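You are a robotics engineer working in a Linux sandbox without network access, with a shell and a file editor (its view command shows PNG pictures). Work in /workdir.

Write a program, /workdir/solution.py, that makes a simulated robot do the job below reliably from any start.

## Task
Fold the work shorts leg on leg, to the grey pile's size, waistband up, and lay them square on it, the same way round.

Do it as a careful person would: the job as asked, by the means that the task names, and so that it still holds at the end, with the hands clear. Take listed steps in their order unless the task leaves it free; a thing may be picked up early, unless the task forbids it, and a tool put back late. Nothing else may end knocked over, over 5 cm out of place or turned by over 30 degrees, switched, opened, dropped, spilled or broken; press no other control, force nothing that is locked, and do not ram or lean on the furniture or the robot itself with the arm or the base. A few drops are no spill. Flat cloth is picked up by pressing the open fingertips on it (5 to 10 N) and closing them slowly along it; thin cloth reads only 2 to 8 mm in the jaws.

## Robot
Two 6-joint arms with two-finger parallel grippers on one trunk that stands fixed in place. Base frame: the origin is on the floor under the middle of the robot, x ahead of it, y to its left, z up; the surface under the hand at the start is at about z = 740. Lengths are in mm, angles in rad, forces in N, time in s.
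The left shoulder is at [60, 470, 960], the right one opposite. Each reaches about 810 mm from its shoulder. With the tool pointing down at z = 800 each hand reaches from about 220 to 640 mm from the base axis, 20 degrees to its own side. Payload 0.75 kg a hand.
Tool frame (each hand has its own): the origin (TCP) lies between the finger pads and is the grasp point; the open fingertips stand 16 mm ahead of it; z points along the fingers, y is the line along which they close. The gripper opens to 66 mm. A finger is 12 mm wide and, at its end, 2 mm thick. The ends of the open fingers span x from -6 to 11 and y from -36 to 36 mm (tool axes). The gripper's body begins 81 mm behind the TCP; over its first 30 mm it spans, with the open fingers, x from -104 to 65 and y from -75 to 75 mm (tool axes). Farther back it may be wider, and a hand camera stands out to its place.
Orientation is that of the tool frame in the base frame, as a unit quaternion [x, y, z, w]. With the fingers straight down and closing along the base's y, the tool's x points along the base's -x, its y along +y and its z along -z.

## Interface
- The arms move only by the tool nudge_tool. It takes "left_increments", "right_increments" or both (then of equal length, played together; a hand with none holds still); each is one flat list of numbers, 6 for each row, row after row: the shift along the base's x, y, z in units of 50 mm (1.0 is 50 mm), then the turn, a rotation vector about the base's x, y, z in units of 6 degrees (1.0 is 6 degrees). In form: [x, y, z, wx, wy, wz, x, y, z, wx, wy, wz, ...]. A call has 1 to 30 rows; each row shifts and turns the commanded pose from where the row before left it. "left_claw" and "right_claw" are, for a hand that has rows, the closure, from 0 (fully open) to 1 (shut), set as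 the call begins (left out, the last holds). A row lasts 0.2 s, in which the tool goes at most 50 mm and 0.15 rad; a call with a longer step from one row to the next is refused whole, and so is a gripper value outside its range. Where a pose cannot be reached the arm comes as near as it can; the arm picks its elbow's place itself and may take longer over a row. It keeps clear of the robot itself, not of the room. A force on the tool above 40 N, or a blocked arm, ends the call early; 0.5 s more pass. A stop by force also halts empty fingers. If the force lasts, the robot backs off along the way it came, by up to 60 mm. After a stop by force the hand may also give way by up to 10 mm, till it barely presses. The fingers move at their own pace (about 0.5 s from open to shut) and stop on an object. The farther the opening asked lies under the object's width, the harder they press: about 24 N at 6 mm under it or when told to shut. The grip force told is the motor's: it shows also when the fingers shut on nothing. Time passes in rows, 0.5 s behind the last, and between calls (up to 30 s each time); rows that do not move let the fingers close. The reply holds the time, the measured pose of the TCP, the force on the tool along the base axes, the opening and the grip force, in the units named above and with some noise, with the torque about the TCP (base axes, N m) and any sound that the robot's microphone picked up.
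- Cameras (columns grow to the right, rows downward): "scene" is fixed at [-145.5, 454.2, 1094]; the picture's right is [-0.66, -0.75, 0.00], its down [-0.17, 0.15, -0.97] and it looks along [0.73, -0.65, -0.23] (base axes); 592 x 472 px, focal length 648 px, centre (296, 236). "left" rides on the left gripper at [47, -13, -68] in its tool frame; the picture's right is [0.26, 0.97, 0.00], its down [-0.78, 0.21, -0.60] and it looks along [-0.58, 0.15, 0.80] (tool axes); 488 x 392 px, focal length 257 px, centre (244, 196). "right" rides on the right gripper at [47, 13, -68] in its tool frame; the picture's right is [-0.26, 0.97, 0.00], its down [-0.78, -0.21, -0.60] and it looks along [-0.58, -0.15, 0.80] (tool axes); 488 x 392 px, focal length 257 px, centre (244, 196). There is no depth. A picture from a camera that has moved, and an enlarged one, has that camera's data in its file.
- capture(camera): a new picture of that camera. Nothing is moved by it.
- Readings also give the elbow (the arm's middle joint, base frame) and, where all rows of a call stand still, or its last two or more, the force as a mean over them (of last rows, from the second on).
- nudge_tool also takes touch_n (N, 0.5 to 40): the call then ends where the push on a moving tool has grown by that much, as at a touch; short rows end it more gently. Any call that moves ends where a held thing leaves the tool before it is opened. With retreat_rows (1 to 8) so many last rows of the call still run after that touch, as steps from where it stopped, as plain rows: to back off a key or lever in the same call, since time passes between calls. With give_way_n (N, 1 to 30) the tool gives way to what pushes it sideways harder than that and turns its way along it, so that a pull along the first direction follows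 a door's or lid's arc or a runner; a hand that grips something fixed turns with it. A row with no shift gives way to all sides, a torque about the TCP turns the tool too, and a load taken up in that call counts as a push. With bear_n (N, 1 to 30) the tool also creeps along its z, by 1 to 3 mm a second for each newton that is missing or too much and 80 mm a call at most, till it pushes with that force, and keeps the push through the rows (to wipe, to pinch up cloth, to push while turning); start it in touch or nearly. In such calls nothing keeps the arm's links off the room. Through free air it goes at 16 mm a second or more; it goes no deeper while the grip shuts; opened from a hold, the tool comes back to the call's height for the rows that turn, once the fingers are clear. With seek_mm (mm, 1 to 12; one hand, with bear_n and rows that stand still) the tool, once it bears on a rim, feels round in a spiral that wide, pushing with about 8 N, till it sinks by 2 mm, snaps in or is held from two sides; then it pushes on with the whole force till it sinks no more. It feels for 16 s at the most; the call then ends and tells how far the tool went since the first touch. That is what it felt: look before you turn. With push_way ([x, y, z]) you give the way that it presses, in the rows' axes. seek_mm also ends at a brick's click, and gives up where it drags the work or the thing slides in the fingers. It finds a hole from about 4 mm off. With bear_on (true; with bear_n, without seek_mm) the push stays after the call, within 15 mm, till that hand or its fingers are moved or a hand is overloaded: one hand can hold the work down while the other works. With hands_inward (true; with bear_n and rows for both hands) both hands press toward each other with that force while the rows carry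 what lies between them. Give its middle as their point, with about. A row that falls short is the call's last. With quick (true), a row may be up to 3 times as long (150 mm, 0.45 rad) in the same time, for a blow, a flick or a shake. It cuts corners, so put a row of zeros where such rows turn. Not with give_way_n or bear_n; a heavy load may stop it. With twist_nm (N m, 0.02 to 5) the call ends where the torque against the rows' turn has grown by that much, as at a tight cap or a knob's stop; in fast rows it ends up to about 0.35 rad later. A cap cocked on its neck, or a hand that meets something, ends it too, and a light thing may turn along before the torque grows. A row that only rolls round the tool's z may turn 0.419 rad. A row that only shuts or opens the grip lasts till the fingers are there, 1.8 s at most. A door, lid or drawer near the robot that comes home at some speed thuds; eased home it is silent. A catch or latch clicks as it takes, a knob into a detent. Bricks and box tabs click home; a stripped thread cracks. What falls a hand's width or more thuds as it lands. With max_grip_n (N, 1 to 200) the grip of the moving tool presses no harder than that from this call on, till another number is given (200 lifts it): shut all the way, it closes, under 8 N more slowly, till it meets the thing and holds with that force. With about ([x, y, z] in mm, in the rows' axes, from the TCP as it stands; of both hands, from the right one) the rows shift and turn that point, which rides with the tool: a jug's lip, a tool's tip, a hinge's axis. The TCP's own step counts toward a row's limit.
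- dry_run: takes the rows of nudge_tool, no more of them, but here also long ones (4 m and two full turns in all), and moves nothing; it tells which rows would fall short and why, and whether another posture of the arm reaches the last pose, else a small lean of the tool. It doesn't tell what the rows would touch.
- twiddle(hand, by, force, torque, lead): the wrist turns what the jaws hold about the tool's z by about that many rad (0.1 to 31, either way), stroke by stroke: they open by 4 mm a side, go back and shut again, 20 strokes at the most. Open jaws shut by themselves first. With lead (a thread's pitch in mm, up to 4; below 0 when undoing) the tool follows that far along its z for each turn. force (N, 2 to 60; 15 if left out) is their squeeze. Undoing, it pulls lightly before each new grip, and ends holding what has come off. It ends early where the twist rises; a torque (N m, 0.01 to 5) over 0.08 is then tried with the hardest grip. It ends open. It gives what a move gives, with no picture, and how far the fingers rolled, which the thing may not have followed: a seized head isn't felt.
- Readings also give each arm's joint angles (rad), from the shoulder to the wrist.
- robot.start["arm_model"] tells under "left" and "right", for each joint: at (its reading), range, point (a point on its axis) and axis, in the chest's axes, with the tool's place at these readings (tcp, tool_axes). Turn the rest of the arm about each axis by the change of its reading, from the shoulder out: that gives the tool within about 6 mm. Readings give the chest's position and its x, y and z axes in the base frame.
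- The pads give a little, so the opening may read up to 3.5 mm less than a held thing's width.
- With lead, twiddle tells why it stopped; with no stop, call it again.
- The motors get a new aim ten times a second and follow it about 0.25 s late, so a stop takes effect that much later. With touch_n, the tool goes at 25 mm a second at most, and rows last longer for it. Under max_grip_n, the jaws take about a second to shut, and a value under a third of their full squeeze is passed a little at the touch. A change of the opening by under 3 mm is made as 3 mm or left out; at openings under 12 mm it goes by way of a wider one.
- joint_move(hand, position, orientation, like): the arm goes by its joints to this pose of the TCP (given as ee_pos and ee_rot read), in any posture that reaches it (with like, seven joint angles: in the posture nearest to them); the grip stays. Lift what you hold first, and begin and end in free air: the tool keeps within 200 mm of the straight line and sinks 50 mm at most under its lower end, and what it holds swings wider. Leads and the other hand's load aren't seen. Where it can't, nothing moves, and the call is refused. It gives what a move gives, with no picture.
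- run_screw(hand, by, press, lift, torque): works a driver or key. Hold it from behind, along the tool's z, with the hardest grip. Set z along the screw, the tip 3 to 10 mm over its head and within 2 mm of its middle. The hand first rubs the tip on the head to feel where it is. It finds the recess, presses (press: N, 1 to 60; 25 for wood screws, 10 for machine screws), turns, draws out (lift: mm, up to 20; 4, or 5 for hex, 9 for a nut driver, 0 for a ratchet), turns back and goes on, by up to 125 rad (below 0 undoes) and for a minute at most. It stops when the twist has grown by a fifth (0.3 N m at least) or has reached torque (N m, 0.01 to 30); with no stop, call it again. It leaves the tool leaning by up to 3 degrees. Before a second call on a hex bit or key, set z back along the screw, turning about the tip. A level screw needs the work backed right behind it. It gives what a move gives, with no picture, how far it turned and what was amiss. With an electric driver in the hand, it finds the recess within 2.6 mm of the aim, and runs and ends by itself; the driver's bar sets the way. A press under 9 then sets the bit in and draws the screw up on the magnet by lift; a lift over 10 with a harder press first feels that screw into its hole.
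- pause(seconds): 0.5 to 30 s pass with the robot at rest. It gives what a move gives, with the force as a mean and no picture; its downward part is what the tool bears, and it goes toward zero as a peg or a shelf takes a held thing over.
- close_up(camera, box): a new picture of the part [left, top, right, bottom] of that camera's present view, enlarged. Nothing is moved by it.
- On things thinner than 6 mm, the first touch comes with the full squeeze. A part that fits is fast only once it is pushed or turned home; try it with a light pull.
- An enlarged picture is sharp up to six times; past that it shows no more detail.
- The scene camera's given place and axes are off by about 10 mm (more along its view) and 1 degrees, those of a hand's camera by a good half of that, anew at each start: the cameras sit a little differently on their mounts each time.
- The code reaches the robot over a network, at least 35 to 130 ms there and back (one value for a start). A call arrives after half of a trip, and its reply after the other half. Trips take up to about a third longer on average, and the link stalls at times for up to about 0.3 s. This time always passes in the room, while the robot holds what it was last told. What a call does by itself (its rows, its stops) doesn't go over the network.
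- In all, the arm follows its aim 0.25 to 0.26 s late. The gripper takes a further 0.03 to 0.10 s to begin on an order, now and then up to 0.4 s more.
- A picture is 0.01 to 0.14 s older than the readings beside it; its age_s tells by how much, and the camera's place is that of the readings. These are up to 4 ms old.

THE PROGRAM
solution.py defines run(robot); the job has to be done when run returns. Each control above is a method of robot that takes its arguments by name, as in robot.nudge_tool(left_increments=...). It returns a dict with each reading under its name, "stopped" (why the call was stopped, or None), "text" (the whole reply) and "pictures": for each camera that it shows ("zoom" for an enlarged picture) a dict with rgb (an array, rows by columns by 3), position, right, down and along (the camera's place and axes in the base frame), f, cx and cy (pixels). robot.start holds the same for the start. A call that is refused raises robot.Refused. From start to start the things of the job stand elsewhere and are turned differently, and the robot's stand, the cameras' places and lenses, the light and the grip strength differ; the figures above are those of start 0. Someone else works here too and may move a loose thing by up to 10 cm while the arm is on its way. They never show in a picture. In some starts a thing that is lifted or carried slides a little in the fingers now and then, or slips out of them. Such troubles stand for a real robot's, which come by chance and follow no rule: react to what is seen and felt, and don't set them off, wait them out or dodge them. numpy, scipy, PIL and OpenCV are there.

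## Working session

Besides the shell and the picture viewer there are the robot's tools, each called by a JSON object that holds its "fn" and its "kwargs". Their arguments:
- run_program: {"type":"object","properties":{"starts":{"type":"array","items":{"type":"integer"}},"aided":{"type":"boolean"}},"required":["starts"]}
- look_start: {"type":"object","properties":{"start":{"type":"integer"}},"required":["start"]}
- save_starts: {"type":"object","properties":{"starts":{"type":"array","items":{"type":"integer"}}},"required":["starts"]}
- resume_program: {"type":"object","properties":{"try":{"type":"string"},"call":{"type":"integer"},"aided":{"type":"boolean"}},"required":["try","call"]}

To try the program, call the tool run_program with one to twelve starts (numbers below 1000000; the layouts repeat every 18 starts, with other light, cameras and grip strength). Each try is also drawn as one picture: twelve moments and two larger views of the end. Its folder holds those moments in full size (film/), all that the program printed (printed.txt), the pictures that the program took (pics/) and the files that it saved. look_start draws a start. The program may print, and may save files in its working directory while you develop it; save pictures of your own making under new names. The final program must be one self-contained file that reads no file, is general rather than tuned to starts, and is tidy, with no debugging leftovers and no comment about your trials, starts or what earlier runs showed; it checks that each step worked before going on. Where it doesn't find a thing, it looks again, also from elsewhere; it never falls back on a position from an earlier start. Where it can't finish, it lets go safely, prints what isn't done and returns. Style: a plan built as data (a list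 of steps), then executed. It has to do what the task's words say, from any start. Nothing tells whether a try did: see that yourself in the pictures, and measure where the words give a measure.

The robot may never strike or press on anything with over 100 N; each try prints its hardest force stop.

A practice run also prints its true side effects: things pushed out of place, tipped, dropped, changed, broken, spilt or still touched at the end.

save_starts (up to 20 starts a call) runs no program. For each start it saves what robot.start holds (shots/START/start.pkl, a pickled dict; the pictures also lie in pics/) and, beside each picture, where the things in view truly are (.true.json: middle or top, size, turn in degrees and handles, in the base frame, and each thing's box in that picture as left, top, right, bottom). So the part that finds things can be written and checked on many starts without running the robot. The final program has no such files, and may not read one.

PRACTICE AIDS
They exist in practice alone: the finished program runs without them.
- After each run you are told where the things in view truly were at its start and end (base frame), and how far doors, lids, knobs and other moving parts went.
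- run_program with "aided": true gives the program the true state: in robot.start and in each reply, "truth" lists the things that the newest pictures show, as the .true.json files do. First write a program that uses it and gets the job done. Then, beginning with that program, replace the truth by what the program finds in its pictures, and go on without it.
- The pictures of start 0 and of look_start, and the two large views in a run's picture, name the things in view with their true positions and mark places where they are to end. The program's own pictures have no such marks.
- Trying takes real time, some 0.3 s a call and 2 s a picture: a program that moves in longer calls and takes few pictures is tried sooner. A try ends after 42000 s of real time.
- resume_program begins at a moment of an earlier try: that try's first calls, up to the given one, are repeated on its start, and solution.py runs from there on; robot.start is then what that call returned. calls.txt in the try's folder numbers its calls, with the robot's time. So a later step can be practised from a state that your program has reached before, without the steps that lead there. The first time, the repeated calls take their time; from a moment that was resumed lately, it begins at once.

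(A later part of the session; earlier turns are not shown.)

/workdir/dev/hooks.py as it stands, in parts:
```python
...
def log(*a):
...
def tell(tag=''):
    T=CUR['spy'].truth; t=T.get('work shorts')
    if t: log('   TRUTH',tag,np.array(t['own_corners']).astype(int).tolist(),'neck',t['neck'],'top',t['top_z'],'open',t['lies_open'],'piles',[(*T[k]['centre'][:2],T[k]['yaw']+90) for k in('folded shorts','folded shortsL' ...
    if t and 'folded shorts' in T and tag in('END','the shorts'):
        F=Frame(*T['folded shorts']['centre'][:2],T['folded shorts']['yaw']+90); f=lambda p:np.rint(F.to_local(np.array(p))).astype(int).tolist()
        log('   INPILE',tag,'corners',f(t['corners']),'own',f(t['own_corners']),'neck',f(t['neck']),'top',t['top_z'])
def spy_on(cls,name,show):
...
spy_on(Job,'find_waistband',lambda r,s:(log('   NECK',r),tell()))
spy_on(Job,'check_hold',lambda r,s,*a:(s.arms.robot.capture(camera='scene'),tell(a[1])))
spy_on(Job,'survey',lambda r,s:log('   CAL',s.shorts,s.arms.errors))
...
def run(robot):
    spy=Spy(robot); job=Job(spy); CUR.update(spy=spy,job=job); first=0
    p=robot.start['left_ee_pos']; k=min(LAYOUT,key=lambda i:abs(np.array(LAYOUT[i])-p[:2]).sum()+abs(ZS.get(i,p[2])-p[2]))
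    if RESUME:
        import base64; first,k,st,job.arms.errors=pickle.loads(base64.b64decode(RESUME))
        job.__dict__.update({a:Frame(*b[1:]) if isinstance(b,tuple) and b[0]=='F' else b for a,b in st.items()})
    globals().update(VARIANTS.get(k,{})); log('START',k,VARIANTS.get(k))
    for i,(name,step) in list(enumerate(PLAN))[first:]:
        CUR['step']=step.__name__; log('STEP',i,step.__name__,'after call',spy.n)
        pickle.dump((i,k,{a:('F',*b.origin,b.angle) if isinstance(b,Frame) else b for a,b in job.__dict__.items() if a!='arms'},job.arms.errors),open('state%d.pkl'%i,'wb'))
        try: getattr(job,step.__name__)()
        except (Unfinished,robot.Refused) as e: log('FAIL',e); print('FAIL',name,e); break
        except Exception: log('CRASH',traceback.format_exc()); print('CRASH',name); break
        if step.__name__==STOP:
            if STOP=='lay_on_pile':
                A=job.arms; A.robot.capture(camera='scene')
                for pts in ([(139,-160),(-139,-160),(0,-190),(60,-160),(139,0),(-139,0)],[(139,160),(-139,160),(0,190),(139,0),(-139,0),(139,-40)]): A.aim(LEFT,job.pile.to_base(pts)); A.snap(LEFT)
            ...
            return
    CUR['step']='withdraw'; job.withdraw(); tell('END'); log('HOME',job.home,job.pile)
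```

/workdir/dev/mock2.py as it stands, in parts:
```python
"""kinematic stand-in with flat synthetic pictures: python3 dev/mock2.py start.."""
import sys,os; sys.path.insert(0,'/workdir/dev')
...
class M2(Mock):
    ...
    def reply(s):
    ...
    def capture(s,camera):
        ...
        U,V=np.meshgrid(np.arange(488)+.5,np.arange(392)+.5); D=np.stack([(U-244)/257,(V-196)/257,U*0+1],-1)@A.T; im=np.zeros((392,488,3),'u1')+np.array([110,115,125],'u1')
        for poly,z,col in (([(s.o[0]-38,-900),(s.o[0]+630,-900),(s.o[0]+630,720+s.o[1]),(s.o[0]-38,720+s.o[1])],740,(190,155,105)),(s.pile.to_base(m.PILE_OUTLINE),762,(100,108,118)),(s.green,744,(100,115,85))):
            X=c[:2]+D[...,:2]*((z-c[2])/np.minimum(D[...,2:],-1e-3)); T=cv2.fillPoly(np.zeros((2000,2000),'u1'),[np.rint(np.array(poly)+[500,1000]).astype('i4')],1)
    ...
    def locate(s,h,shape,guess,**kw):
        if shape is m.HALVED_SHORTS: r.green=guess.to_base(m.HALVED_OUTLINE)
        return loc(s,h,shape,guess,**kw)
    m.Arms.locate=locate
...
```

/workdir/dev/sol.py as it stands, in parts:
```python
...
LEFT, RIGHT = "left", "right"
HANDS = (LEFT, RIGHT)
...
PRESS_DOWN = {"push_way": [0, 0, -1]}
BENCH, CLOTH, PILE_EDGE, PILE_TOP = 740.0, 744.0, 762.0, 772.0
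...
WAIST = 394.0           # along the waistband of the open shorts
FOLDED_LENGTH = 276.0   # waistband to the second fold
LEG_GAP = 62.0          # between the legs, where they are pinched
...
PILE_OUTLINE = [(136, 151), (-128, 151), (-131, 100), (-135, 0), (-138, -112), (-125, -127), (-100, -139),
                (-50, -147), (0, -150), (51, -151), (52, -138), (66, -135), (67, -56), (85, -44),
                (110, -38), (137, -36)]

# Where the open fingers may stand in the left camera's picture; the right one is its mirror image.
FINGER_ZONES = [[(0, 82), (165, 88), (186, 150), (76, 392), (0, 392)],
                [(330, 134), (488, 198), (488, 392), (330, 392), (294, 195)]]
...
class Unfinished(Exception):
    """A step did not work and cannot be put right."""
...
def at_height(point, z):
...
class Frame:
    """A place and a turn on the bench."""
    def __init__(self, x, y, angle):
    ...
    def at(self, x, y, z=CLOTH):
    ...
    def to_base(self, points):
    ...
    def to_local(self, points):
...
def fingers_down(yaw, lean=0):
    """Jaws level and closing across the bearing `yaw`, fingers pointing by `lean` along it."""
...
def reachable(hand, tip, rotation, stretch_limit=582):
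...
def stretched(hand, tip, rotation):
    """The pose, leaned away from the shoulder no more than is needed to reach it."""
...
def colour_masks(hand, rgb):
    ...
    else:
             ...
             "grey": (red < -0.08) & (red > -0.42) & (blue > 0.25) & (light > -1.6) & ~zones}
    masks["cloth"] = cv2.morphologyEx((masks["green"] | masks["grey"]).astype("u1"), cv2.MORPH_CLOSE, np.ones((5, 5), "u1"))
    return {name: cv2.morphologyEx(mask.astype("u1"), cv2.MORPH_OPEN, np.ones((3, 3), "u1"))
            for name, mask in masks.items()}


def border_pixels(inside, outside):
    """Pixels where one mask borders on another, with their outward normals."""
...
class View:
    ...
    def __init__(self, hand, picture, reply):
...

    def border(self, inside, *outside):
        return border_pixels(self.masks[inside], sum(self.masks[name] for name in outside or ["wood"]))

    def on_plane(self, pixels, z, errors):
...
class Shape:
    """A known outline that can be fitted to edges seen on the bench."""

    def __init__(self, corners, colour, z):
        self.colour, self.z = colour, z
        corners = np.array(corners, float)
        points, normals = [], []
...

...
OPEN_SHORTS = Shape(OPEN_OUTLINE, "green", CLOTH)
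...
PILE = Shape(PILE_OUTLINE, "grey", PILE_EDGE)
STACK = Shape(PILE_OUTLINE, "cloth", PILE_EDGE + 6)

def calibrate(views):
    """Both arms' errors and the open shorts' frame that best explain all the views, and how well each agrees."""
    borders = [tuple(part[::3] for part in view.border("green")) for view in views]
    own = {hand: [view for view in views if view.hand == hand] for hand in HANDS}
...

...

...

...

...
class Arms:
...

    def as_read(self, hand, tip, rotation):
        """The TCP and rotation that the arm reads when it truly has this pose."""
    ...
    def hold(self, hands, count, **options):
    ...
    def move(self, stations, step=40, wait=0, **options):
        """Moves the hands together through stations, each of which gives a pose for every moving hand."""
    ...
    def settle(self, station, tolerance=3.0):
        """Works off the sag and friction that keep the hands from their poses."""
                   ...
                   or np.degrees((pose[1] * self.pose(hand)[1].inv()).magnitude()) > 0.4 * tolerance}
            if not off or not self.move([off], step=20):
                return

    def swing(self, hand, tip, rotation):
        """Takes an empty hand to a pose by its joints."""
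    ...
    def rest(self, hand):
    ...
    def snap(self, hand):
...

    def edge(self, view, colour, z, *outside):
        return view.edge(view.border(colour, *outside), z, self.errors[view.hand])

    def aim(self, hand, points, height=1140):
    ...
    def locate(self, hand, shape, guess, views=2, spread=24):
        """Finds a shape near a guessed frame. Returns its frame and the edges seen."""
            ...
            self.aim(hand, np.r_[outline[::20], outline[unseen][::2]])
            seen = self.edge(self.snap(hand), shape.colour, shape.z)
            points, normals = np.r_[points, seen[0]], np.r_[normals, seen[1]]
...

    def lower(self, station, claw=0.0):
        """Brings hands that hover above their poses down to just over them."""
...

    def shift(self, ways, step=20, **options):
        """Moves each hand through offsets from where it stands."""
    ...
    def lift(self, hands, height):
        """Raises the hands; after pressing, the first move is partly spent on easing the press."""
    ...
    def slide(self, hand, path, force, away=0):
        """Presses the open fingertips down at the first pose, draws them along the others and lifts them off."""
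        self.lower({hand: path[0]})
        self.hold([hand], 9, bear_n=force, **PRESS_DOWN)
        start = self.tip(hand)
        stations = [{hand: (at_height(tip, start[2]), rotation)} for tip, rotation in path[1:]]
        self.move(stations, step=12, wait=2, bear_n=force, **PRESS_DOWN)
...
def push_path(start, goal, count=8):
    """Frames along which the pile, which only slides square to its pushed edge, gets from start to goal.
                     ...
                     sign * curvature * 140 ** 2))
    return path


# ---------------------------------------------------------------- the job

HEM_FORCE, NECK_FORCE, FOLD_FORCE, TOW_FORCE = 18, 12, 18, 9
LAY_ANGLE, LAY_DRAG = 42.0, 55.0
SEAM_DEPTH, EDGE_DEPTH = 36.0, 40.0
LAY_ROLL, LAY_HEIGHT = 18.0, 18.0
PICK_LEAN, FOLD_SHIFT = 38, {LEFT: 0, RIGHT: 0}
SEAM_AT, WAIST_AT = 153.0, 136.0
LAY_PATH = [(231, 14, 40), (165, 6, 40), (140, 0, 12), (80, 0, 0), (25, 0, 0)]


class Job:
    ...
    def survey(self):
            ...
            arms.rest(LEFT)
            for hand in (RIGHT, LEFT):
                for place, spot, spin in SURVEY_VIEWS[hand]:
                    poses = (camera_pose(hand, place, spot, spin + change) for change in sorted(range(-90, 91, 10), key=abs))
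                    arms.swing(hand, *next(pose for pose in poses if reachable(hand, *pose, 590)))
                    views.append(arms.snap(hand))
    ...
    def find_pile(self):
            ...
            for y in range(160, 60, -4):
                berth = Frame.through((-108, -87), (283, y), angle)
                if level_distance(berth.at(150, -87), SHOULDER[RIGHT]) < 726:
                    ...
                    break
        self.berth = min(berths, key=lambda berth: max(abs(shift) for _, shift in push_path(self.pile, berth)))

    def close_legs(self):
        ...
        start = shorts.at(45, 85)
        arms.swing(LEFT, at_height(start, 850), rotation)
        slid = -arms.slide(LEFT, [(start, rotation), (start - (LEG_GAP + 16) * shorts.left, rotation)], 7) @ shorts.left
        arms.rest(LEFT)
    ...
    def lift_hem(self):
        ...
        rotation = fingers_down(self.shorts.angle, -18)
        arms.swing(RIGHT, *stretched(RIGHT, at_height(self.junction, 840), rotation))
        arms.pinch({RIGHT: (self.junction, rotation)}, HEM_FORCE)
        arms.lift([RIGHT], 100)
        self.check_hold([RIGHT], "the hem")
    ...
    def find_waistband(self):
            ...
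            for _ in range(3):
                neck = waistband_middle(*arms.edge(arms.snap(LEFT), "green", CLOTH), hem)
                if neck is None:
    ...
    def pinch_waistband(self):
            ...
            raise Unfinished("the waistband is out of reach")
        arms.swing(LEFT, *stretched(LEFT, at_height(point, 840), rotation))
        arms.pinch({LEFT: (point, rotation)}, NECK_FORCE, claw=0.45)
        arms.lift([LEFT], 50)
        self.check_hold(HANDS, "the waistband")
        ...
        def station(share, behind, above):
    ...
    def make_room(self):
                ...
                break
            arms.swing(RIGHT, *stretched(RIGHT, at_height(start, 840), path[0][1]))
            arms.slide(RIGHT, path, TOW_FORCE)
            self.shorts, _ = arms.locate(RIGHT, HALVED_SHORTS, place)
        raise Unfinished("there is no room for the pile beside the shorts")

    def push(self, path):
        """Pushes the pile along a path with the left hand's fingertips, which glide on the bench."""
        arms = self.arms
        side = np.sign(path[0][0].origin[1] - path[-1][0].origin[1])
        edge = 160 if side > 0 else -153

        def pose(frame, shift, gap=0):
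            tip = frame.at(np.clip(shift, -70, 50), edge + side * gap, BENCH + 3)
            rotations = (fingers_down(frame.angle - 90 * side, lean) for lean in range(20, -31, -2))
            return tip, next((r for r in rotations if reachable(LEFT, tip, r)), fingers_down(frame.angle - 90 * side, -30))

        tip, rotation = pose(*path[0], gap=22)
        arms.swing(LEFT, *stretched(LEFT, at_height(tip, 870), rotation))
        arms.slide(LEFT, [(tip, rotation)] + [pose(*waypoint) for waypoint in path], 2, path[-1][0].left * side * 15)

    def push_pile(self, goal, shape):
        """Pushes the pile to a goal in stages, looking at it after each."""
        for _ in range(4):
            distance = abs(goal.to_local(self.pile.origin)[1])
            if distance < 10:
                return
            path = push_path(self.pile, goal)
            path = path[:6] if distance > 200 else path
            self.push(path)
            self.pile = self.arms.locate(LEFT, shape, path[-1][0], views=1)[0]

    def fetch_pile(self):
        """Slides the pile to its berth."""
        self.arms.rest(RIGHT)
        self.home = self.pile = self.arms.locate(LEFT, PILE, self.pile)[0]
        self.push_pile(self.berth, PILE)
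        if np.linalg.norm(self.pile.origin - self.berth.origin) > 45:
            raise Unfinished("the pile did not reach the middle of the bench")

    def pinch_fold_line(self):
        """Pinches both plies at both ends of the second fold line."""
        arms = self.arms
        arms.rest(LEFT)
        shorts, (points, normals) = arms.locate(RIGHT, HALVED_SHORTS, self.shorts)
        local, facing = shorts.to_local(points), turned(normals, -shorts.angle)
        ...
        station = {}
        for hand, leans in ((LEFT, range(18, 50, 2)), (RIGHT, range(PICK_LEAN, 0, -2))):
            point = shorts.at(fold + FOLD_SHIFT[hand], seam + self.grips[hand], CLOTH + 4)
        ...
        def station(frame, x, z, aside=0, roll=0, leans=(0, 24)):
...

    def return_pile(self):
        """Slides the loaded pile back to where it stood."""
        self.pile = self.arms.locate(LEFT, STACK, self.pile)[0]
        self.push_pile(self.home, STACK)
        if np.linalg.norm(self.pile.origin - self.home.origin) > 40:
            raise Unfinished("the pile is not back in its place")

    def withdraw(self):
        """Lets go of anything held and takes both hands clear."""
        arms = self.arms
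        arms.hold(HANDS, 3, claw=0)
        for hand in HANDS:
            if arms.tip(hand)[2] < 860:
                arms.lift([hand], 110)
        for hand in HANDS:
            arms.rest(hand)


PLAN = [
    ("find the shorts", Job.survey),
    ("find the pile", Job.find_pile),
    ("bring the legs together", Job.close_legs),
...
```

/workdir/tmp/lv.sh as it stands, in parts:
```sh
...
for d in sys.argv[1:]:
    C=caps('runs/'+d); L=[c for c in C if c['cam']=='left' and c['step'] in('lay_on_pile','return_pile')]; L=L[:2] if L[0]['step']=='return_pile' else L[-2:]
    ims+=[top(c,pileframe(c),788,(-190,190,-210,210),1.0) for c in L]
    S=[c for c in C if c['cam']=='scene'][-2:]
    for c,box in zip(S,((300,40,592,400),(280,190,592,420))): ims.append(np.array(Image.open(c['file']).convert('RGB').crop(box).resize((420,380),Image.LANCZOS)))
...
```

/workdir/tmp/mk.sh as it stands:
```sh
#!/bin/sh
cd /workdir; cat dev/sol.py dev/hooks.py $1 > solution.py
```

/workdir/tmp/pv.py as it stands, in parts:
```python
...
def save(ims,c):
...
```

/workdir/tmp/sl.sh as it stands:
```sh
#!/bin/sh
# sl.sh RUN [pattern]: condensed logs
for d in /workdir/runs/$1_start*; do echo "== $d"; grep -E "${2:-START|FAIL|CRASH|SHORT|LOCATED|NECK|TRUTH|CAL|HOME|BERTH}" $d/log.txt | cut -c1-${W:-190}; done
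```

View /workdir/tmp/m1.png

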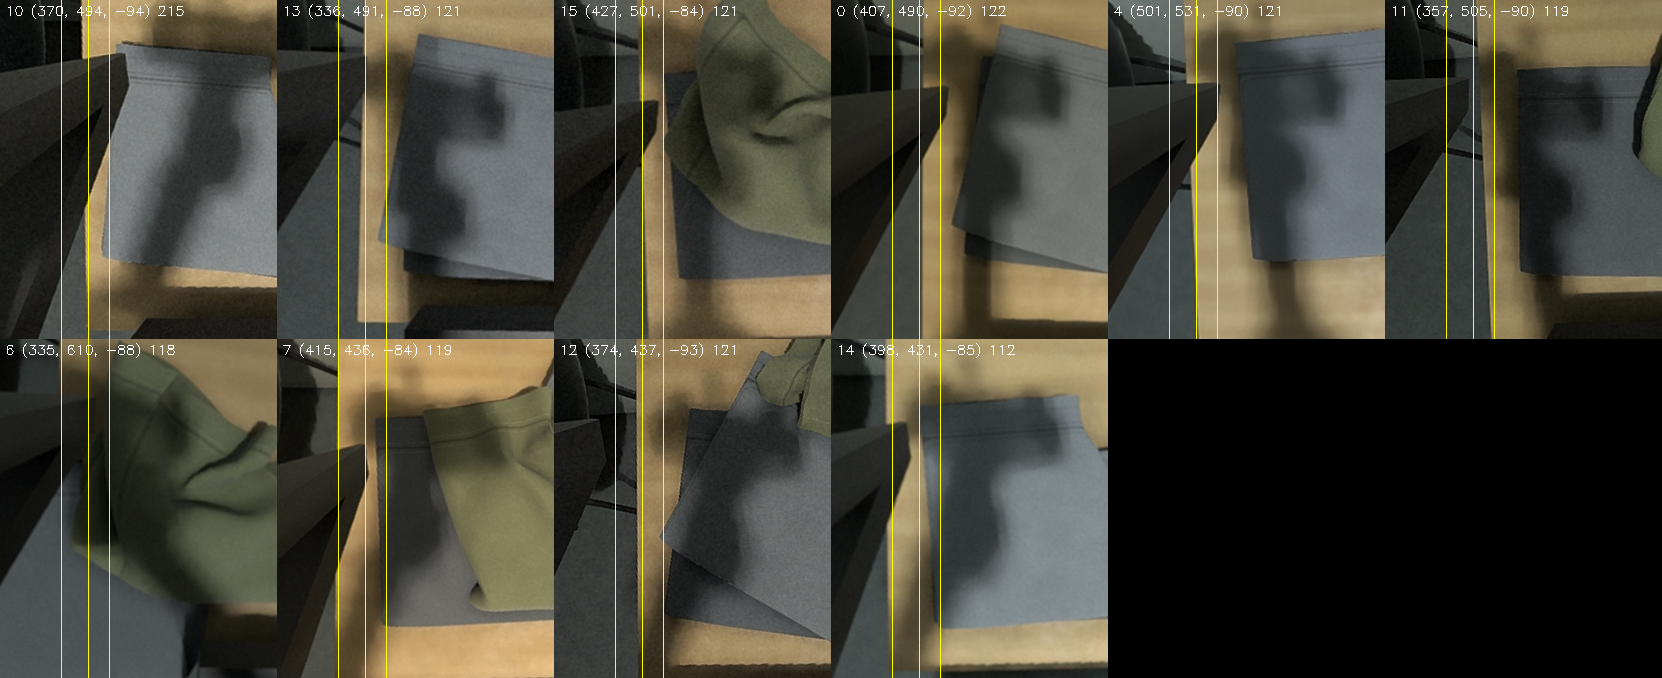

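```bash
cd /workdir && python3 - <<'E'
s=open('dev/sol.py').read()
def rep(a,b):
    global s
    assert s.count(a)==1,(s.count(a),a)
    s=s.replace(a,b)
def between(a,b,new):
    global s
    i=s.index(a); j=s.index(b,i); s=s[:i]+new+s[j:]
rep('''                (110, -38), (137, -36)]
''','''                (110, -38), (137, -36)]
FOLDED_OUTLINE = [(139, 153), (-141, 149), (-140, -135), (-50, -141), (30, -148), (52, -135), (54, -76), (100, -46),
                  (143, -38), (139, 50)]
''')
rep('''    def __init__(self, corners, colour, z):
        self.colour, self.z = colour, z
''','''    def __init__(self, corners, colour, z, ground=("wood",)):
        self.colour, self.z, self.ground = colour, z, ground
''')
rep('''STACK = Shape(PILE_OUTLINE, "cloth", PILE_EDGE + 6)''','''FOLDED_SHORTS = Shape(FOLDED_OUTLINE, "green", PILE_TOP + 16, ("wood", "grey"))''')
rep('''    masks["cloth"] = cv2.morphologyEx((masks["green"] | masks["grey"]).astype("u1"), cv2.MORPH_CLOSE, np.ones((5, 5), "u1"))
''','')
rep('''    def border(self, inside, *outside):
        return border_pixels(self.masks[inside], sum(self.masks[name] for name in outside or ["wood"]))
''','''    def border(self, shape):
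        return border_pixels(self.masks[shape.colour], sum(self.masks[name] for name in shape.ground))
''')
rep('view.border("green")) for view in views]','view.border(OPEN_SHORTS)) for view in views]')
rep('''    def edge(self, view, colour, z, *outside):
        return view.edge(view.border(colour, *outside), z, self.errors[view.hand])
''','''    def edges(self, hand, shape):
        """The edges of the shape's colour in a new picture, as points and normals at the shape's height."""
        view = self.snap(hand)
        return view.edge(view.border(shape), shape.z, self.errors[hand])
''')
rep("seen = self.edge(self.snap(hand), shape.colour, shape.z)","seen = self.edges(hand, shape)")
rep('arms.edge(arms.snap(LEFT), "green", CLOTH)','arms.edges(LEFT, OPEN_SHORTS)')
rep('''            if not off or not self.move([off], step=20):
                return
''','''            if not off or any(map(self.pressing, off)) or not self.move([off], step=20):
                return
''')
rep('''    def as_read(self''','''    def pressing(self, hand):
        return self.reply[hand + "_wrist_force"][2] > 9

    def as_read(self''')
between("    def lower(self, station","    def shift(self",'''    def lower(self, station, claw=0.0, clearance=12):
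        """Brings the hands down to just over their poses; False if they meet something on the way."""
        near = {hand: (tip + [0, 0, clearance], rotation) for hand, (tip, rotation) in station.items()}
        for hand, (tip, rotation) in near.items():
            self.swing(hand, *stretched(hand, tip + [0, 0, 95], rotation))
        self.move([{hand: stretched(hand, tip + [0, 0, 35], rotation) for hand, (tip, rotation) in near.items()}],
                  claw=claw)
        self.move([near], step=20)
        self.settle(near)
        return all(self.tip(hand)[2] < near[hand][0][2] + 6 for hand in near)

    def pinch(self, hands, force):
        """Presses the fingertips on the cloth and closes them along it."""
        self.hold(hands, 13, bear_n=force, **PRESS_DOWN)
        self.hold(hands, 6, bear_n=force, claw=1, max_grip_n=60, **PRESS_DOWN)
        self.hold(hands, 2, claw=1, max_grip_n=200)

''')
rep('''        """Presses the open fingertips down at the first pose, draws them along the others and lifts them off."""
        self.lower({hand: path[0]})
''','''        """Presses the open fingertips down, draws them along a path of poses and lifts them off."""
''')
rep("for tip, rotation in path[1:]]","for tip, rotation in path]")
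rep('''        arms.swing(LEFT, at_height(start, 850), rotation)
        slid = -arms.slide(LEFT, [(start, rotation), (start - (LEG_GAP''','''        arms.lower({LEFT: (start, rotation)})
        slid = -arms.slide(LEFT, [(start - (LEG_GAP''')
rep('''        arms.swing(RIGHT, *stretched(RIGHT, at_height(self.junction, 840), rotation))
        arms.pinch({RIGHT: (self.junction, rotation)}, HEM_FORCE)
''','''        arms.lower({RIGHT: (self.junction, rotation)})
        arms.pinch([RIGHT], HEM_FORCE)
''')
rep('''        arms.swing(LEFT, *stretched(LEFT, at_height(point, 840), rotation))
        arms.pinch({LEFT: (point, rotation)}, NECK_FORCE, claw=0.45)
''','''        arms.lower({LEFT: (point, rotation)}, claw=0.45)
        arms.pinch([LEFT], NECK_FORCE)
''')
rep('''            arms.swing(RIGHT, *stretched(RIGHT, at_height(start, 840), path[0][1]))
            arms.slide(RIGHT, path, TOW_FORCE)
''','''            arms.lower({RIGHT: path[0]})
            arms.slide(RIGHT, path[1:], TOW_FORCE)
''')
rep('''        for hand in (RIGHT, LEFT):
            arms.swing(hand, *stretched(hand, at_height(station[hand][0], 850), station[hand][1]))
        arms.pinch(station, FOLD_FORCE)
''','''        arms.lower(station)
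        arms.pinch(HANDS, FOLD_FORCE)
''')
rep("for hand, leans in ((LEFT, range(18, 50, 2)), (RIGHT, range(PICK_LEAN, 0, -2))):","for hand, leans in ((RIGHT, range(PICK_LEAN, 0, -2)), (LEFT, range(18, 50, 2))):")
between("    def push(self, path):","    def pinch_fold_line",'''    def push(self, path):
        """Pushes the pile along a path with the left hand's fingertips, which glide on the bench."""
        arms = self.arms
        side = int(np.sign(path[0][0].origin[1] - path[-1][0].origin[1]))
        edge, skew, least, most = PUSHED_EDGE[side]

        def pose(frame, shift, gap=0, z=BENCH):
            tip = frame.at(np.clip(shift + (least + most) / 2, least, most), edge + side * gap, z)
            rotations = [fingers_down(frame.angle + skew - 90 * side, lean) for lean in range(20, -21, -2)]
            return tip, next((r for r in rotations if reachable(LEFT, tip, r, 588)), rotations[-1])

        if not arms.lower({LEFT: pose(*path[0], gap=26)}):
            arms.lift([LEFT], 100)
            return
        arms.move([{LEFT: pose(*path[0], gap=-4, z=BENCH + 11)}], step=12)
        arms.slide(LEFT, [pose(*waypoint) for waypoint in path[1:]], 2, path[-1][0].left * side * 15)

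    def push_pile(self, choose_goal, find):
        """Pushes the pile toward a goal in stages, and after each looks at it and chooses the goal anew."""
        for _ in range(5):
            goal = choose_goal()
            distance = abs(goal.to_local(self.pile.origin)[1])
            if distance < 12:
                break
            path = push_path(self.pile, goal)
            path = path[:6] if distance > 200 else path
            self.push(path)
            self.pile = find(path[-1][0])

    def fetch_pile(self):
        """Slides the pile to its berth."""
        arms = self.arms
        arms.rest(RIGHT)
        self.home = self.pile = arms.locate(LEFT, PILE, self.pile)[0]
        self.push_pile(lambda: self.berth, lambda guess: arms.locate(LEFT, PILE, guess, views=1)[0])
        if np.linalg.norm(self.pile.origin - self.berth.origin) > 45:
            raise Unfinished("the pile did not reach the middle of the bench")

''')
between("    def return_pile(self):","    def withdraw",'''    def return_pile(self):
        """Slides the loaded pile back to where it stood, but clear of the robot and of the bench's edge."""
        arms, home = self.arms, self.home
        shorts = arms.locate(LEFT, FOLDED_SHORTS, self.pile)[0]
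        offset, turn = shorts.to_local(self.pile.origin), self.pile.angle - shorts.angle
        x, y = np.clip(372, home.origin[0], home.origin[0] + 24), home.origin[1] - 10

        def find(guess):
            seen = arms.locate(LEFT, FOLDED_SHORTS, guess, views=1)[0]
            return Frame(*seen.to_base(offset), seen.angle + turn)

        def choose_goal():
            goals = [Frame(x + dx, y, home.angle + da) for dx in range(-12, 13, 4) for da in range(-12, 13, 2)]
            return min(goals, key=lambda goal: max(28, push_strain(self.pile, goal))
                       + abs(goal.angle - home.angle) + 2 * abs(goal.origin[0] - x))

        self.push_pile(choose_goal, find)
        if np.linalg.norm(self.pile.origin - home.origin) > 45:
            raise Unfinished("the pile is not back in its place")

''')
rep('''    return path


# ---------------------------------------------------------------- the job
''','''    return path


def push_strain(start, goal):
    """The largest shift of the fingers that the path from start to goal asks for."""
    return max(abs(shift) for _, shift in push_path(start, goal))


# ---------------------------------------------------------------- the job
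''')
rep("key=lambda berth: max(abs(shift) for _, shift in push_path(self.pile, berth)))","key=lambda berth: push_strain(self.pile, berth))")
rep("(283, y), angle)","(289, y), angle)")
rep('''LAY_PATH = [(231, 14, 40), (165, 6, 40), (140, 0, 12), (80, 0, 0), (25, 0, 0)]
''','''LAY_PATH = [(225, 20, 38), (152, 42, 44), (136, 4, 20), (80, 0, 5), (25, 0, 0)]
# By the side that the pile is pushed from: the fingertips' y in its frame, that edge's slant, and the range of their x.
PUSHED_EDGE = {1: (160, 0, -65, 55), -1: (-150, -3, -50, 12)}
''')
rep("FOLDED_LENGTH = 276.0","FOLDED_LENGTH = 270.0")
open('dev/sol.py','w').write(s)

s=open('dev/hooks.py').read()
rep("spy_on(Job,'check_hold',lambda r,s,*a:(s.arms.robot.capture(camera='scene'),tell(a[1])))",
"""def held(r,s,*a):
    s.arms.robot.capture(camera='scene'); tell(a[1])
    if CUR['step']=='lay_on_pile': s.arms.snap(LEFT)
spy_on(Job,'check_hold',held)
spy_on(Arms,'lower',lambda r,s,st,**k:(log('   lowered',r),[s.snap(h) for h in st],tell('low')))
spy_on(Job,'lay_on_pile',lambda r,s:(s.arms.robot.capture(camera='scene'),tell('END')))""")
rep("""    if t: log('   TRUTH'""","""    if t and tag!='low': log('   TRUTH'""")
rep("CUR['step']='withdraw'; job.withdraw(); tell('END')","CUR['step']='withdraw'; job.withdraw(); spy.capture(camera='scene'); tell('END')")
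open('dev/hooks.py','w').write(s)
s=open('dev/mock2.py').read()
rep("        return loc(s,h,shape,guess,**kw)","        if shape is m.FOLDED_SHORTS: r.green=r.pile.to_base(m.FOLDED_OUTLINE); r.gz=788\n        return loc(s,h,shape,guess,**kw)")
rep("(s.green,744,","(s.green,getattr(s,'gz',744),")
open('dev/mock2.py','w').write(s)
E
sed -i "s/L=L\[:2\] if L\[0\]\['step'\]=='return_pile' else L\[-2:\]/R=[c for c in L if c['step']=='return_pile']; L=[R[0],R[-1]] if R else L[-2:]/; s/S=\[c for c in C if c\['cam'\]=='scene'\]\[-2:\]/S=[c for c in C if c['cam']=='scene' and c['step']=='lay_on_pile'][:2]/" tmp/lv.sh
tmp/mk.sh; V=1 python3 dev/mock2.py 4 | grep -v "left table" | tail -32;  python3 dev/mock2.py 13 6 7 10 17 15 0 | grep -v "left table"
```

```text
STEP 6 make_room after call 67
   lowered True
   fit green 746 (252,-117,36.1) 0.96
   LOCATED green (252,-117,36.1) guess (253,-117,36.0)
STEP 7 fetch_pile after call 76
   fit grey 586 (502,531,0.2) 0.73
   fit grey 1141 (501,531,0.1) 1.0
   LOCATED grey (501,531,0.1) guess (501,531,0.0)
   lowered True
   fit grey 636 (457,324,-18.8) 0.69
   LOCATED grey (457,324,-18.8) guess (457,324,-18.9)
   lowered True
   fit grey 628 (417,202,-15.9) 0.72
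   LOCATED grey (417,202,-15.9) guess (417,202,-16.0)
STEP 8 pinch_fold_line after call 101
   fit green 743 (252,-118,36.2) 0.96
   LOCATED green (252,-118,36.2) guess (252,-117,36.1)
   lowered True
STEP 9 lay_on_pile after call 115
   INPILE the shorts corners [[-266, -798], [213, -676], [214, -283], [-266, -164]] own [[-266, -798], [-266, -164], [214, -283], [213, -676]] neck [214, -481] top 757.0
   INPILE END corners [[-266, -798], [213, -676], [214, -283], [-266, -164]] own [[-266, -798], [-266, -164], [214, -283], [213, -676]] neck [214, -481] top 757.0
STEP 10 return_pile after call 127
   fit green 509 (417,201,-16.0) 0.9
   LOCATED green (417,201,-16.0) guess (417,202,-15.9)
   lowered True
   fit green 586 (477,400,-14.9) 0.92
   LOCATED green (477,400,-14.9) guess (476,400,-14.9)
   lowered True
   fit green 557 (502,521,-7.8) 0.95
   LOCATED green (502,521,-7.8) guess (501,521,-7.9)
   INPILE END corners [[-266, -798], [213, -676], [214, -283], [-266, -164]] own [[-266, -798], [-266, -164], [214, -283], [213, -676]] neck [214, -481] top 757.0
HOME (501,531,0.1) (501,522,-7.7)
start 13
  time 263 calls 153
   BERTH (336,490,2.1) (397,155,0.0)
start 6
  time 266 calls 153
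   BERTH (335,609,2.1) (397,155,0.0)
start 7
  call 131: right platform [262.6  98.2 811.6]
  time 266 calls 160
   BERTH (415,435,6.1) (408,175,-8.0)
start 10
  time 263 calls 153
   BERTH (370,493,-4.0) (397,155,0.0)
start 17
  time 264 calls 153
   BERTH (422,535,1.1) (406,171,-6.0)
start 15
  call 124: right platform [262. 120. 812.]
  time 262 calls 153
   BERTH (427,500,6.1) (413,187,-12.0)
start 0
  time 263 calls 153
   BERTH (407,489,-2.0) (400,159,-2.0)
```

{"fn": "run_program", "kwargs": {"starts": [19,21,22,24,25,28], "aided": true}}

```text
start 19: the program ran to its end; ended at 315 s after 202 calls; force stops 0; side effects: none; picture: runs/029_start19/film.png
truly, at the start (base frame, mm): work shorts middle [423.0, 0.0, 743.0], its own corners (two of the hem, then the upper outer ends) [[185.0, -317.0, 746.0], [185.0, 317.0, 746.0], [665.0, 198.0, 747.0], [664.0, -195.0, 750.0]], the middle of its top edge [665.0, 0.0, 743.0], 100% lying open; scrap tray middle [280.0, -420.0, 756.0], turned -90.0 degrees
truly, at the end (base frame, mm): work shorts middle [344.0, 481.0, 781.0], its own corners (two of the hem, then the upper outer ends) [[401.0, 316.0, 773.0], [430.0, 349.0, 782.0], [517.0, 459.0, 769.0], [519.0, 451.0, 793.0]], the middle of its top edge [484.0, 639.0, 790.0], 32% lying open; folded shorts middle [367.0, 467.0, 764.0], turned -79.0 degrees; scrap tray middle [280.0, -420.0, 756.0], turned -90.0 degrees; worn gear middle [305.0, -560.0, 782.0], turned -90.0 degrees; ratchet cover middle [305.0, -573.0, 780.0], turned -90.0 degrees; worn pawl middle [305.0, -592.0, 778.0], turned -90.0 degrees; new gear middle [500.0, -530.0, 765.0], turned -70.0 degrees; new pawl middle [469.0, -619.0, 761.0], turned -55.0 degrees

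start 21: the program ran to its end; ended at 300 s after 195 calls; force stops 2, the hardest at 45 N; side effects: none; picture: runs/029_start21/film.png
truly, at the start (base frame, mm): work shorts middle [423.0, 50.0, 743.0], its own corners (two of the hem, then the upper outer ends) [[185.0, -267.0, 746.0], [185.0, 367.0, 746.0], [665.0, 248.0, 747.0], [664.0, -145.0, 750.0]], the middle of its top edge [665.0, 50.0, 743.0], 100% lying open; scrap tray middle [280.0, -370.0, 756.0], turned -90.0 degrees; folded shorts middle [353.0, 539.0, 764.0], turned -94.0 degrees; folded shorts middle [348.0, 545.0, 748.0], turned -97.0 degrees
truly, at the end (base frame, mm): work shorts middle [357.0, 544.0, 781.0], its own corners (two of the hem, then the upper outer ends) [[397.0, 374.0, 776.0], [428.0, 404.0, 784.0], [519.0, 498.0, 762.0], [523.0, 481.0, 784.0]], the middle of its top edge [522.0, 672.0, 799.0], 32% lying open; folded shorts middle [368.0, 526.0, 764.0], turned -91.0 degrees; worn gear middle [305.0, -510.0, 782.0], turned -90.0 degrees; ratchet cover middle [305.0, -523.0, 780.0], turned -90.0 degrees; scrap tray middle [280.0, -370.0, 756.0], turned -90.0 degrees; worn pawl middle [305.0, -542.0, 778.0], turned -90.0 degrees; new gear middle [500.0, -480.0, 765.0], turned -70.0 degrees; new pawl middle [469.0, -569.0, 761.0], turned -55.0 degrees; leaflet middle [708.0, -570.0, 873.0], turned -90.0 degrees

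start 22: the program ran to its end; ended at 271 s after 172 calls; force stops 0; side effects: none; picture: runs/029_start22/film.png
truly, at the start (base frame, mm): work shorts middle [473.0, 50.0, 743.0], its own corners (two of the hem, then the upper outer ends) [[235.0, -267.0, 746.0], [235.0, 367.0, 746.0], [715.0, 248.0, 747.0], [714.0, -145.0, 750.0]], the middle of its top edge [715.0, 50.0, 743.0], 100% lying open; scrap tray middle [330.0, -370.0, 756.0], turned -90.0 degrees; folded shorts middle [501.0, 531.0, 764.0], turned -90.0 degrees; folded shorts middle [495.0, 536.0, 748.0], turned -92.0 degrees
truly, at the end (base frame, mm): work shorts middle [534.0, 554.0, 782.0], its own corners (two of the hem, then the upper outer ends) [[581.0, 379.0, 775.0], [611.0, 413.0, 786.0], [705.0, 520.0, 762.0], [704.0, 505.0, 780.0]], the middle of its top edge [687.0, 698.0, 790.0], 32% lying open; worn gear middle [355.0, -510.0, 782.0], turned -90.0 degrees; ratchet cover middle [355.0, -523.0, 780.0], turned -90.0 degrees; scrap tray middle [330.0, -370.0, 756.0], turned -90.0 degrees; worn pawl middle [355.0, -542.0, 778.0], turned -90.0 degrees; folded shorts middle [545.0, 530.0, 764.0], turned -85.0 degrees; folded shorts middle [541.0, 527.0, 748.0], turned -86.0 degrees; new gear middle [550.0, -480.0, 765.0], turned -70.0 degrees; new pawl middle [519.0, -569.0, 761.0], turned -55.0 degrees

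start 24: the program ran to its end; ended at 330 s after 205 calls; force stops 1, the hardest at 43 N; side effects: none; picture: runs/029_start24/film.png
truly, at the start (base frame, mm): work shorts middle [423.0, 100.0, 743.0], its own corners (two of the hem, then the upper outer ends) [[185.0, -217.0, 746.0], [185.0, 417.0, 746.0], [665.0, 298.0, 747.0], [664.0, -95.0, 750.0]], the middle of its top edge [665.0, 100.0, 743.0], 100% lying open; scrap tray middle [280.0, -320.0, 756.0], turned -90.0 degrees; folded shorts middle [335.0, 610.0, 764.0], turned -88.0 degrees; folded shorts middle [329.0, 616.0, 748.0], turned -91.0 degrees; worn gear middle [305.0, -460.0, 782.0], turned -90.0 degrees
truly, at the end (base frame, mm): work shorts middle [327.0, 604.0, 784.0], its own corners (two of the hem, then the upper outer ends) [[412.0, 462.0, 774.0], [435.0, 511.0, 782.0], [451.0, 581.0, 773.0], [502.0, 604.0, 794.0]], the middle of its top edge [442.0, 772.0, 764.0], 32% lying open; ratchet cover middle [305.0, -473.0, 780.0], turned -90.0 degrees; worn gear middle [305.0, -460.0, 782.0], turned -90.0 degrees; worn pawl middle [305.0, -492.0, 778.0], turned -90.0 degrees; scrap tray middle [280.0, -320.0, 756.0], turned -90.0 degrees; folded shorts middle [338.0, 592.0, 764.0], turned -69.0 degrees; new gear middle [500.0, -430.0, 765.0], turned -70.0 degrees; new pawl middle [469.0, -519.0, 761.0], turned -55.0 degrees; leaflet middle [708.0, -520.0, 873.0], turned -90.0 degrees

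start 25: the program ran to its end; ended at 174 s after 118 calls; force stops 0; side effects: none; picture: runs/029_start25/film.png
truly, at the start (base frame, mm): work shorts middle [473.0, -50.0, 743.0], its own corners (two of the hem, then the upper outer ends) [[235.0, -367.0, 746.0], [235.0, 267.0, 746.0], [715.0, 148.0, 747.0], [714.0, -245.0, 750.0]], the middle of its top edge [715.0, -50.0, 743.0], 100% lying open; scrap tray middle [330.0, -470.0, 756.0], turned -90.0 degrees; new gear middle [550.0, -580.0, 765.0], turned -70.0 degrees; folded shorts middle [415.0, 436.0, 764.0], turned -84.0 degrees; folded shorts middle [408.0, 441.0, 748.0], turned -86.0 degrees
truly, at the end (base frame, mm): work shorts middle [522.0, -102.0, 748.0], its own corners (two of the hem, then the upper outer ends) [[401.0, -335.0, 751.0], [388.0, -317.0, 741.0], [721.0, 0.0, 741.0], [740.0, -40.0, 761.0]], the middle of its top edge [646.0, 127.0, 758.0], 50% lying open; folded shorts middle [404.0, 448.0, 764.0], turned -86.0 degrees; scrap tray middle [330.0, -470.0, 756.0], turned -90.0 degrees; folded shorts middle [406.0, 443.0, 748.0], turned -87.0 degrees; worn gear middle [355.0, -610.0, 782.0], turned -90.0 degrees; ratchet cover middle [355.0, -623.0, 780.0], turned -90.0 degrees; worn pawl middle [355.0, -642.0, 778.0], turned -90.0 degrees; new gear middle [550.0, -580.0, 765.0], turned -70.0 degrees
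FAIL make room for the pile there is no room for the pile beside the shorts

start 28: the program ran to its end; ended at 328 s after 206 calls; force stops 0; side effects: none; picture: runs/029_start28/film.png
truly, at the start (base frame, mm): work shorts middle [423.0, 0.0, 743.0], its own corners (two of the hem, then the upper outer ends) [[185.0, -317.0, 746.0], [185.0, 317.0, 746.0], [665.0, 198.0, 747.0], [664.0, -195.0, 750.0]], the middle of its top edge [665.0, 0.0, 743.0], 100% lying open; scrap tray middle [280.0, -420.0, 756.0], turned -90.0 degrees; folded shorts middle [370.0, 494.0, 764.0], turned -94.0 degrees
truly, at the end (base frame, mm): work shorts middle [348.0, 505.0, 781.0], its own corners (two of the hem, then the upper outer ends) [[434.0, 369.0, 780.0], [469.0, 409.0, 783.0], [517.0, 466.0, 764.0], [518.0, 470.0, 786.0]], the middle of its top edge [480.0, 656.0, 776.0], 31% lying open; folded shorts middle [359.0, 471.0, 764.0], turned -76.0 degrees; scrap tray middle [280.0, -420.0, 756.0], turned -90.0 degrees; worn gear middle [305.0, -560.0, 782.0], turned -90.0 degrees; ratchet cover middle [305.0, -573.0, 780.0], turned -90.0 degrees; worn pawl middle [305.0, -592.0, 778.0], turned -90.0 degrees; new gear middle [500.0, -530.0, 765.0], turned -70.0 degrees; new pawl middle [469.0, -619.0, 761.0], turned -55.0 degrees
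```

```bash
cd /workdir
W=170 tmp/sl.sh 029 "FAIL|CRASH|SHORT|stopped|LOCATED|INPILE|HOME|BERTH|lowered False" | sed -E 's/F=\[[^]]*\]//g' | cut -c1-165
```

```text
== /workdir/runs/029_start19
   LOCATED grey (391,478,2.2) guess (398,488,0.0)
   BERTH (391,478,2.2) (397,155,0.0)
   INPILE the shorts corners [[20, -725], [333, -345], [269, -328], [-26, -702]] own [[20, -725], [-26, -702], [269, -328], [324, -380]] neck [322, -326] top 1058.0
   LOCATED green (180,-3,43.8) guess (165,3,42.0)
   LOCATED green (285,-113,30.8) guess (278,-152,36.0)
   LOCATED grey (390,480,1.6) guess (391,478,2.2)
   LOCATED grey (398,274,3.1) guess (395,277,1.3)
   LOCATED grey (391,162,3.2) guess (397,155,0.0)
   LOCATED green (286,-109,30.0) guess (285,-113,30.8)
   INPILE the shorts corners [[110, -172], [177, -152], [211, 104], [124, 94]] own [[110, -172], [143, -163], [153, -64], [199, -88]] neck [211, 104] top 1062.0
#135 t=212 n left_claw=0.7 l [281.3 278.8 786.8]  w=19.9 g=0.6 r [296.1  76.2 793.5]  w=19.5 g=0.0  SHORT right hand out of reach, approache
   INPILE END corners [[-148, -134], [148, -50], [151, 144], [-141, 129]] own [[4, -160], [40, -132], [145, -43], [148, -50]] neck [152, 141] top 811.0
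   LOCATED green (393,151,-0.0) guess (391,162,3.2)
   LOCATED green (403,356,-2.1) guess (390,354,-1.0)
   LOCATED green (372,471,4.5) guess (394,470,5.6)
#172 t=266 n bear_n=2 l [260.5 601.3 743.1]  w=65.9 g=0.5  SHORT left hand out of reach, approached as far as the arm can: row 4 (row 4: the arm would meet th
   LOCATED green (374,447,8.8) guess (402,470,7.6)
#183 t=286 n bear_n=2 l [264.7 350.6 742.9]  w=65.9 g=0.2  SHORT left hand out of reach, approached as far as the arm can: row 10 (row 10: the arm would me
   LOCATED green (364,504,-4.3) guess (378,470,-10.4)
#194 t=304 n bear_n=2 l [246.7 622.8 743. ]  w=65.7 g=0.1  SHORT left hand out of reach, approached as far as the arm can: row 9 (row 9: the arm would meet th
   LOCATED green (366,468,6.7) guess (378,470,13.6)
   INPILE END corners [[-153, -129], [146, -45], [146, 151], [-145, 131]] own [[5, -155], [39, -128], [146, -36], [146, -45]] neck [148, 147] top 808.0
HOME (390,480,1.6) (362,477,9.9)
== /workdir/runs/029_start21
   LOCATED grey (356,540,-4.6) guess (392,538,0.0)
   BERTH (356,540,-4.6) (397,155,0.0)
   INPILE the shorts corners [[203, -764], [413, -349], [353, -338], [154, -773]] own [[203, -764], [154, -773], [353, -338], [415, -378]] neck [404, -328] top 1062.
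   LOCATED green (183,15,44.7) guess (165,17,42.0)
   LOCATED green (285,-109,29.6) guess (278,-152,36.0)
   LOCATED grey (356,544,-5.3) guess (356,540,-4.6)
   LOCATED grey (378,301,11.7) guess (381,301,10.1)
#107 t=159 n bear_n=2 l [357.5 440.7 744. ]  w=62.9 g=0.0 stopped in row 5 (left hand): the force on the tool passed its limit at 45 N (the readings are fr
#108 t=162 n bear_n=2 l [429.1 348.2 744.4]  w=62.5 g=0.1 stopped in row 15 (left hand): the force on the tool passed its limit at 44 N (the readings are f
   LOCATED grey (392,186,6.2) guess (397,155,0.0)
   LOCATED grey (397,151,7.2) guess (397,155,0.0)
   LOCATED green (285,-107,29.4) guess (285,-109,29.6)
   INPILE the shorts corners [[106, -158], [172, -164], [192, 123], [113, 101]] own [[117, -168], [130, -145], [151, -42], [203, -68]] neck [192, 123] top 1065.0
   INPILE END corners [[-134, -138], [157, -42], [150, 152], [-135, 134]] own [[33, -151], [63, -121], [152, -25], [157, -42]] neck [151, 147] top 805.0
   LOCATED green (407,146,7.9) guess (397,151,7.2)
   LOCATED green (363,396,3.5) guess (370,390,3.2)
   LOCATED green (382,541,-7.0) guess (360,534,-9.3)
   LOCATED green (381,527,-2.2) guess (372,534,2.7)
   INPILE END corners [[-136, -137], [156, -42], [149, 153], [-134, 135]] own [[32, -151], [62, -121], [151, -25], [156, -42]] neck [151, 149] top 805.0
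HOME (356,544,-5.3) (371,534,-2.9)
== /workdir/runs/029_start22
   LOCATED grey (505,534,-0.7) guess (452,537,0.0)
   BERTH (505,534,-0.7) (417,202,-16.0)
   INPILE the shorts corners [[-46, -769], [230, -361], [217, -346], [-59, -767]] own [[-39, -731], [-58, -770], [196, -360], [226, -401]] neck [223, -344] top 1059.
   LOCATED green (179,9,44.7) guess (165,18,42.0)
   LOCATED green (254,-73,30.9) guess (253,-117,36.0)
   LOCATED grey (506,535,-0.8) guess (505,534,-0.7)
   LOCATED grey (458,330,-16.1) guess (459,325,-19.5)
   LOCATED grey (412,206,-14.0) guess (417,202,-16.0)
   LOCATED green (254,-72,30.3) guess (254,-73,30.9)
   INPILE the shorts corners [[166, -151], [200, 127], [108, 100], [119, -163]] own [[116, -158], [151, -152], [143, -35], [193, -67]] neck [200, 127] top 1066.0
   INPILE END corners [[156, -39], [153, 159], [-125, 154], [-132, -129]] own [[23, -153], [56, -123], [157, -23], [156, -39]] neck [156, 155] top 808.0
   LOCATED green (421,202,-15.1) guess (412,206,-14.0)
   LOCATED green (516,407,-14.3) guess (474,404,-17.8)
   LOCATED green (558,535,2.3) guess (518,525,1.2)
   INPILE END corners [[-133, -130], [156, -39], [153, 158], [-125, 154]] own [[23, -154], [56, -122], [159, -24], [156, -39]] neck [156, 155] top 808.0
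HOME (506,535,-0.8) (547,536,3.4)
== /workdir/runs/029_start24
   LOCATED grey (324,619,2.7) guess (385,595,0.0)
   BERTH (324,619,2.7) (397,155,0.0)
   INPILE the shorts corners [[107, -816], [379, -439], [372, -434], [47, -792]] own [[67, -823], [45, -777], [336, -485], [346, -503]] neck [379, -439] top 1059.0
   LOCATED green (178,21,44.0) guess (165,33,42.0)
   LOCATED green (291,-82,25.7) guess (278,-152,36.0)
   LOCATED grey (324,621,2.7) guess (324,619,2.7)
   LOCATED grey (373,327,13.1) guess (376,330,11.6)
   LOCATED grey (408,160,-6.5) guess (397,155,0.0)
   LOCATED green (292,-81,25.6) guess (291,-82,25.7)
   INPILE the shorts corners [[183, -157], [188, 113], [103, 103], [103, -169]] own [[95, -159], [138, -154], [113, -56], [242, -68]] neck [190, 110] top 1064.0
   INPILE END corners [[153, -58], [163, 129], [-127, 139], [-136, -133]] own [[25, -149], [64, -111], [103, -50], [159, -46]] neck [159, 132] top 809.0
   LOCATED green (421,152,-9.9) guess (408,160,-6.5)
   LOCATED green (392,452,4.8) guess (388,444,11.5)
   LOCATED green (331,618,6.7) guess (348,611,10.7)
#177 t=284 n bear_n=2 l [154.7 657.  743.7]  w=65.7 g=0.4  SHORT left hand out of reach, approached as far as the arm can: row 13 (row 13: the arm would me
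#178 t=286 n bear_n=2 l [168.4 665.3 744.9]  w=65.5 g=0.0 stopped in row 5 (left hand): the force on the tool passed its limit at 43 N (the readings are from 
   LOCATED green (354,562,23.7) guess (360,611,10.7)
   LOCATED green (331,644,6.5) guess (336,611,-9.3)
   LOCATED green (341,603,15.8) guess (336,611,14.7)
   INPILE END corners [[-140, -127], [151, -60], [162, 131], [-124, 144]] own [[22, -148], [62, -110], [102, -51], [157, -48]] neck [162, 131] top 810.0
HOME (324,621,2.7) (325,605,19.2)
== /workdir/runs/029_start25
   LOCATED grey (422,436,5.7) guess (454,435,0.0)
   BERTH (422,436,5.7) (410,183,-10.0)
   INPILE the shorts corners [[-41, -692], [279, -316], [273, -311], [-82, -670]] own [[-41, -692], [-81, -676], [239, -366], [254, -400]] neck [279, -316] top 1069.
   LOCATED green (183,-21,42.7) guess (165,-13,42.0)
   LOCATED green (267,-57,25.0) guess (263,-131,36.0)
   LOCATED green (267,-58,24.9) guess (263,-131,36.0)
   LOCATED green (268,-59,24.9) guess (263,-131,36.0)
FAIL there is no room for the pile beside the shorts
   INPILE END corners [[-58, -781], [307, -548], [211, -325], [-167, -517]] own [[-58, -781], [-69, -762], [285, -469], [301, -510]] neck [219, -337] top 777.0
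HOME (422,436,5.7) (422,436,5.7)
== /workdir/runs/029_start28
   LOCATED grey (366,499,-4.6) guess (394,490,0.0)
   BERTH (366,499,-4.6) (397,155,0.0)
   INPILE the shorts corners [[153, -730], [394, -327], [377, -304], [115, -644]] own [[131, -650], [153, -730], [356, -328], [391, -357]] neck [377, -304] top 1072.
   LOCATED green (173,7,42.6) guess (165,3,42.0)
   LOCATED green (272,-173,37.7) guess (278,-152,36.0)
   LOCATED grey (364,499,-4.9) guess (366,499,-4.6)
   LOCATED grey (387,288,11.1) guess (384,284,9.1)
   LOCATED grey (354,165,-2.7) guess (397,155,0.0)
   LOCATED green (273,-173,37.6) guess (272,-173,37.7)
   INPILE the shorts corners [[186, -137], [201, 119], [124, 147], [121, -139]] own [[120, -137], [145, -110], [169, -64], [204, -70]] neck [201, 119] top 1071.0
#141 t=226 n  l [233.4 299.2 794.9]  w=19.5 g=0.5 r [238.7  78.8 782.6]  w=20.3 g=0.6  SHORT right hand out of reach, approached as far as the 
   INPILE END corners [[-123, -107], [153, -41], [162, 153], [-133, 155]] own [[49, -116], [92, -85], [153, -41], [152, -37]] neck [162, 153] top 806.0
   LOCATED green (366,171,-4.9) guess (354,165,-2.7)
   LOCATED green (394,388,-4.3) guess (364,368,-3.2)
   LOCATED green (400,509,2.5) guess (380,489,3.1)
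   LOCATED green (335,460,11.9) guess (384,489,-16.9)
#187 t=299 n bear_n=2 l [261.6 315.7 742.6]  w=65.5 g=0.0  SHORT left hand out of reach, approached as far as the arm can: row 6 (row 6: the arm would meet
   LOCATED green (347,538,8.2) guess (360,489,-16.9)
#198 t=316 n bear_n=2 l [211.1 636.2 742.4]  w=66.0 g=0.1  SHORT left hand out of reach, approached as far as the arm can: row 6 (row 6: the arm would meet th
   LOCATED green (367,488,10.2) guess (360,489,7.1)
   INPILE END corners [[-114, -117], [152, -43], [162, 150], [-125, 154]] own [[48, -117], [92, -87], [152, -43], [154, -39]] neck [162, 150] top 807.0
HOME (364,499,-4.9) (357,478,12.5)
```

```bash
cd /workdir && tmp/lv.sh 029_start19 029_start21 029_start22 029_start24 029_start28 >/dev/null; python3 -c "
from PIL import Image
a=Image.open('/workdir/tmp/m1.png'); a.resize((int(a.width*.82),int(a.height*.82)),Image.LANCZOS).save('/workdir/tmp/m1.png')"
```

```text
(no output)
```

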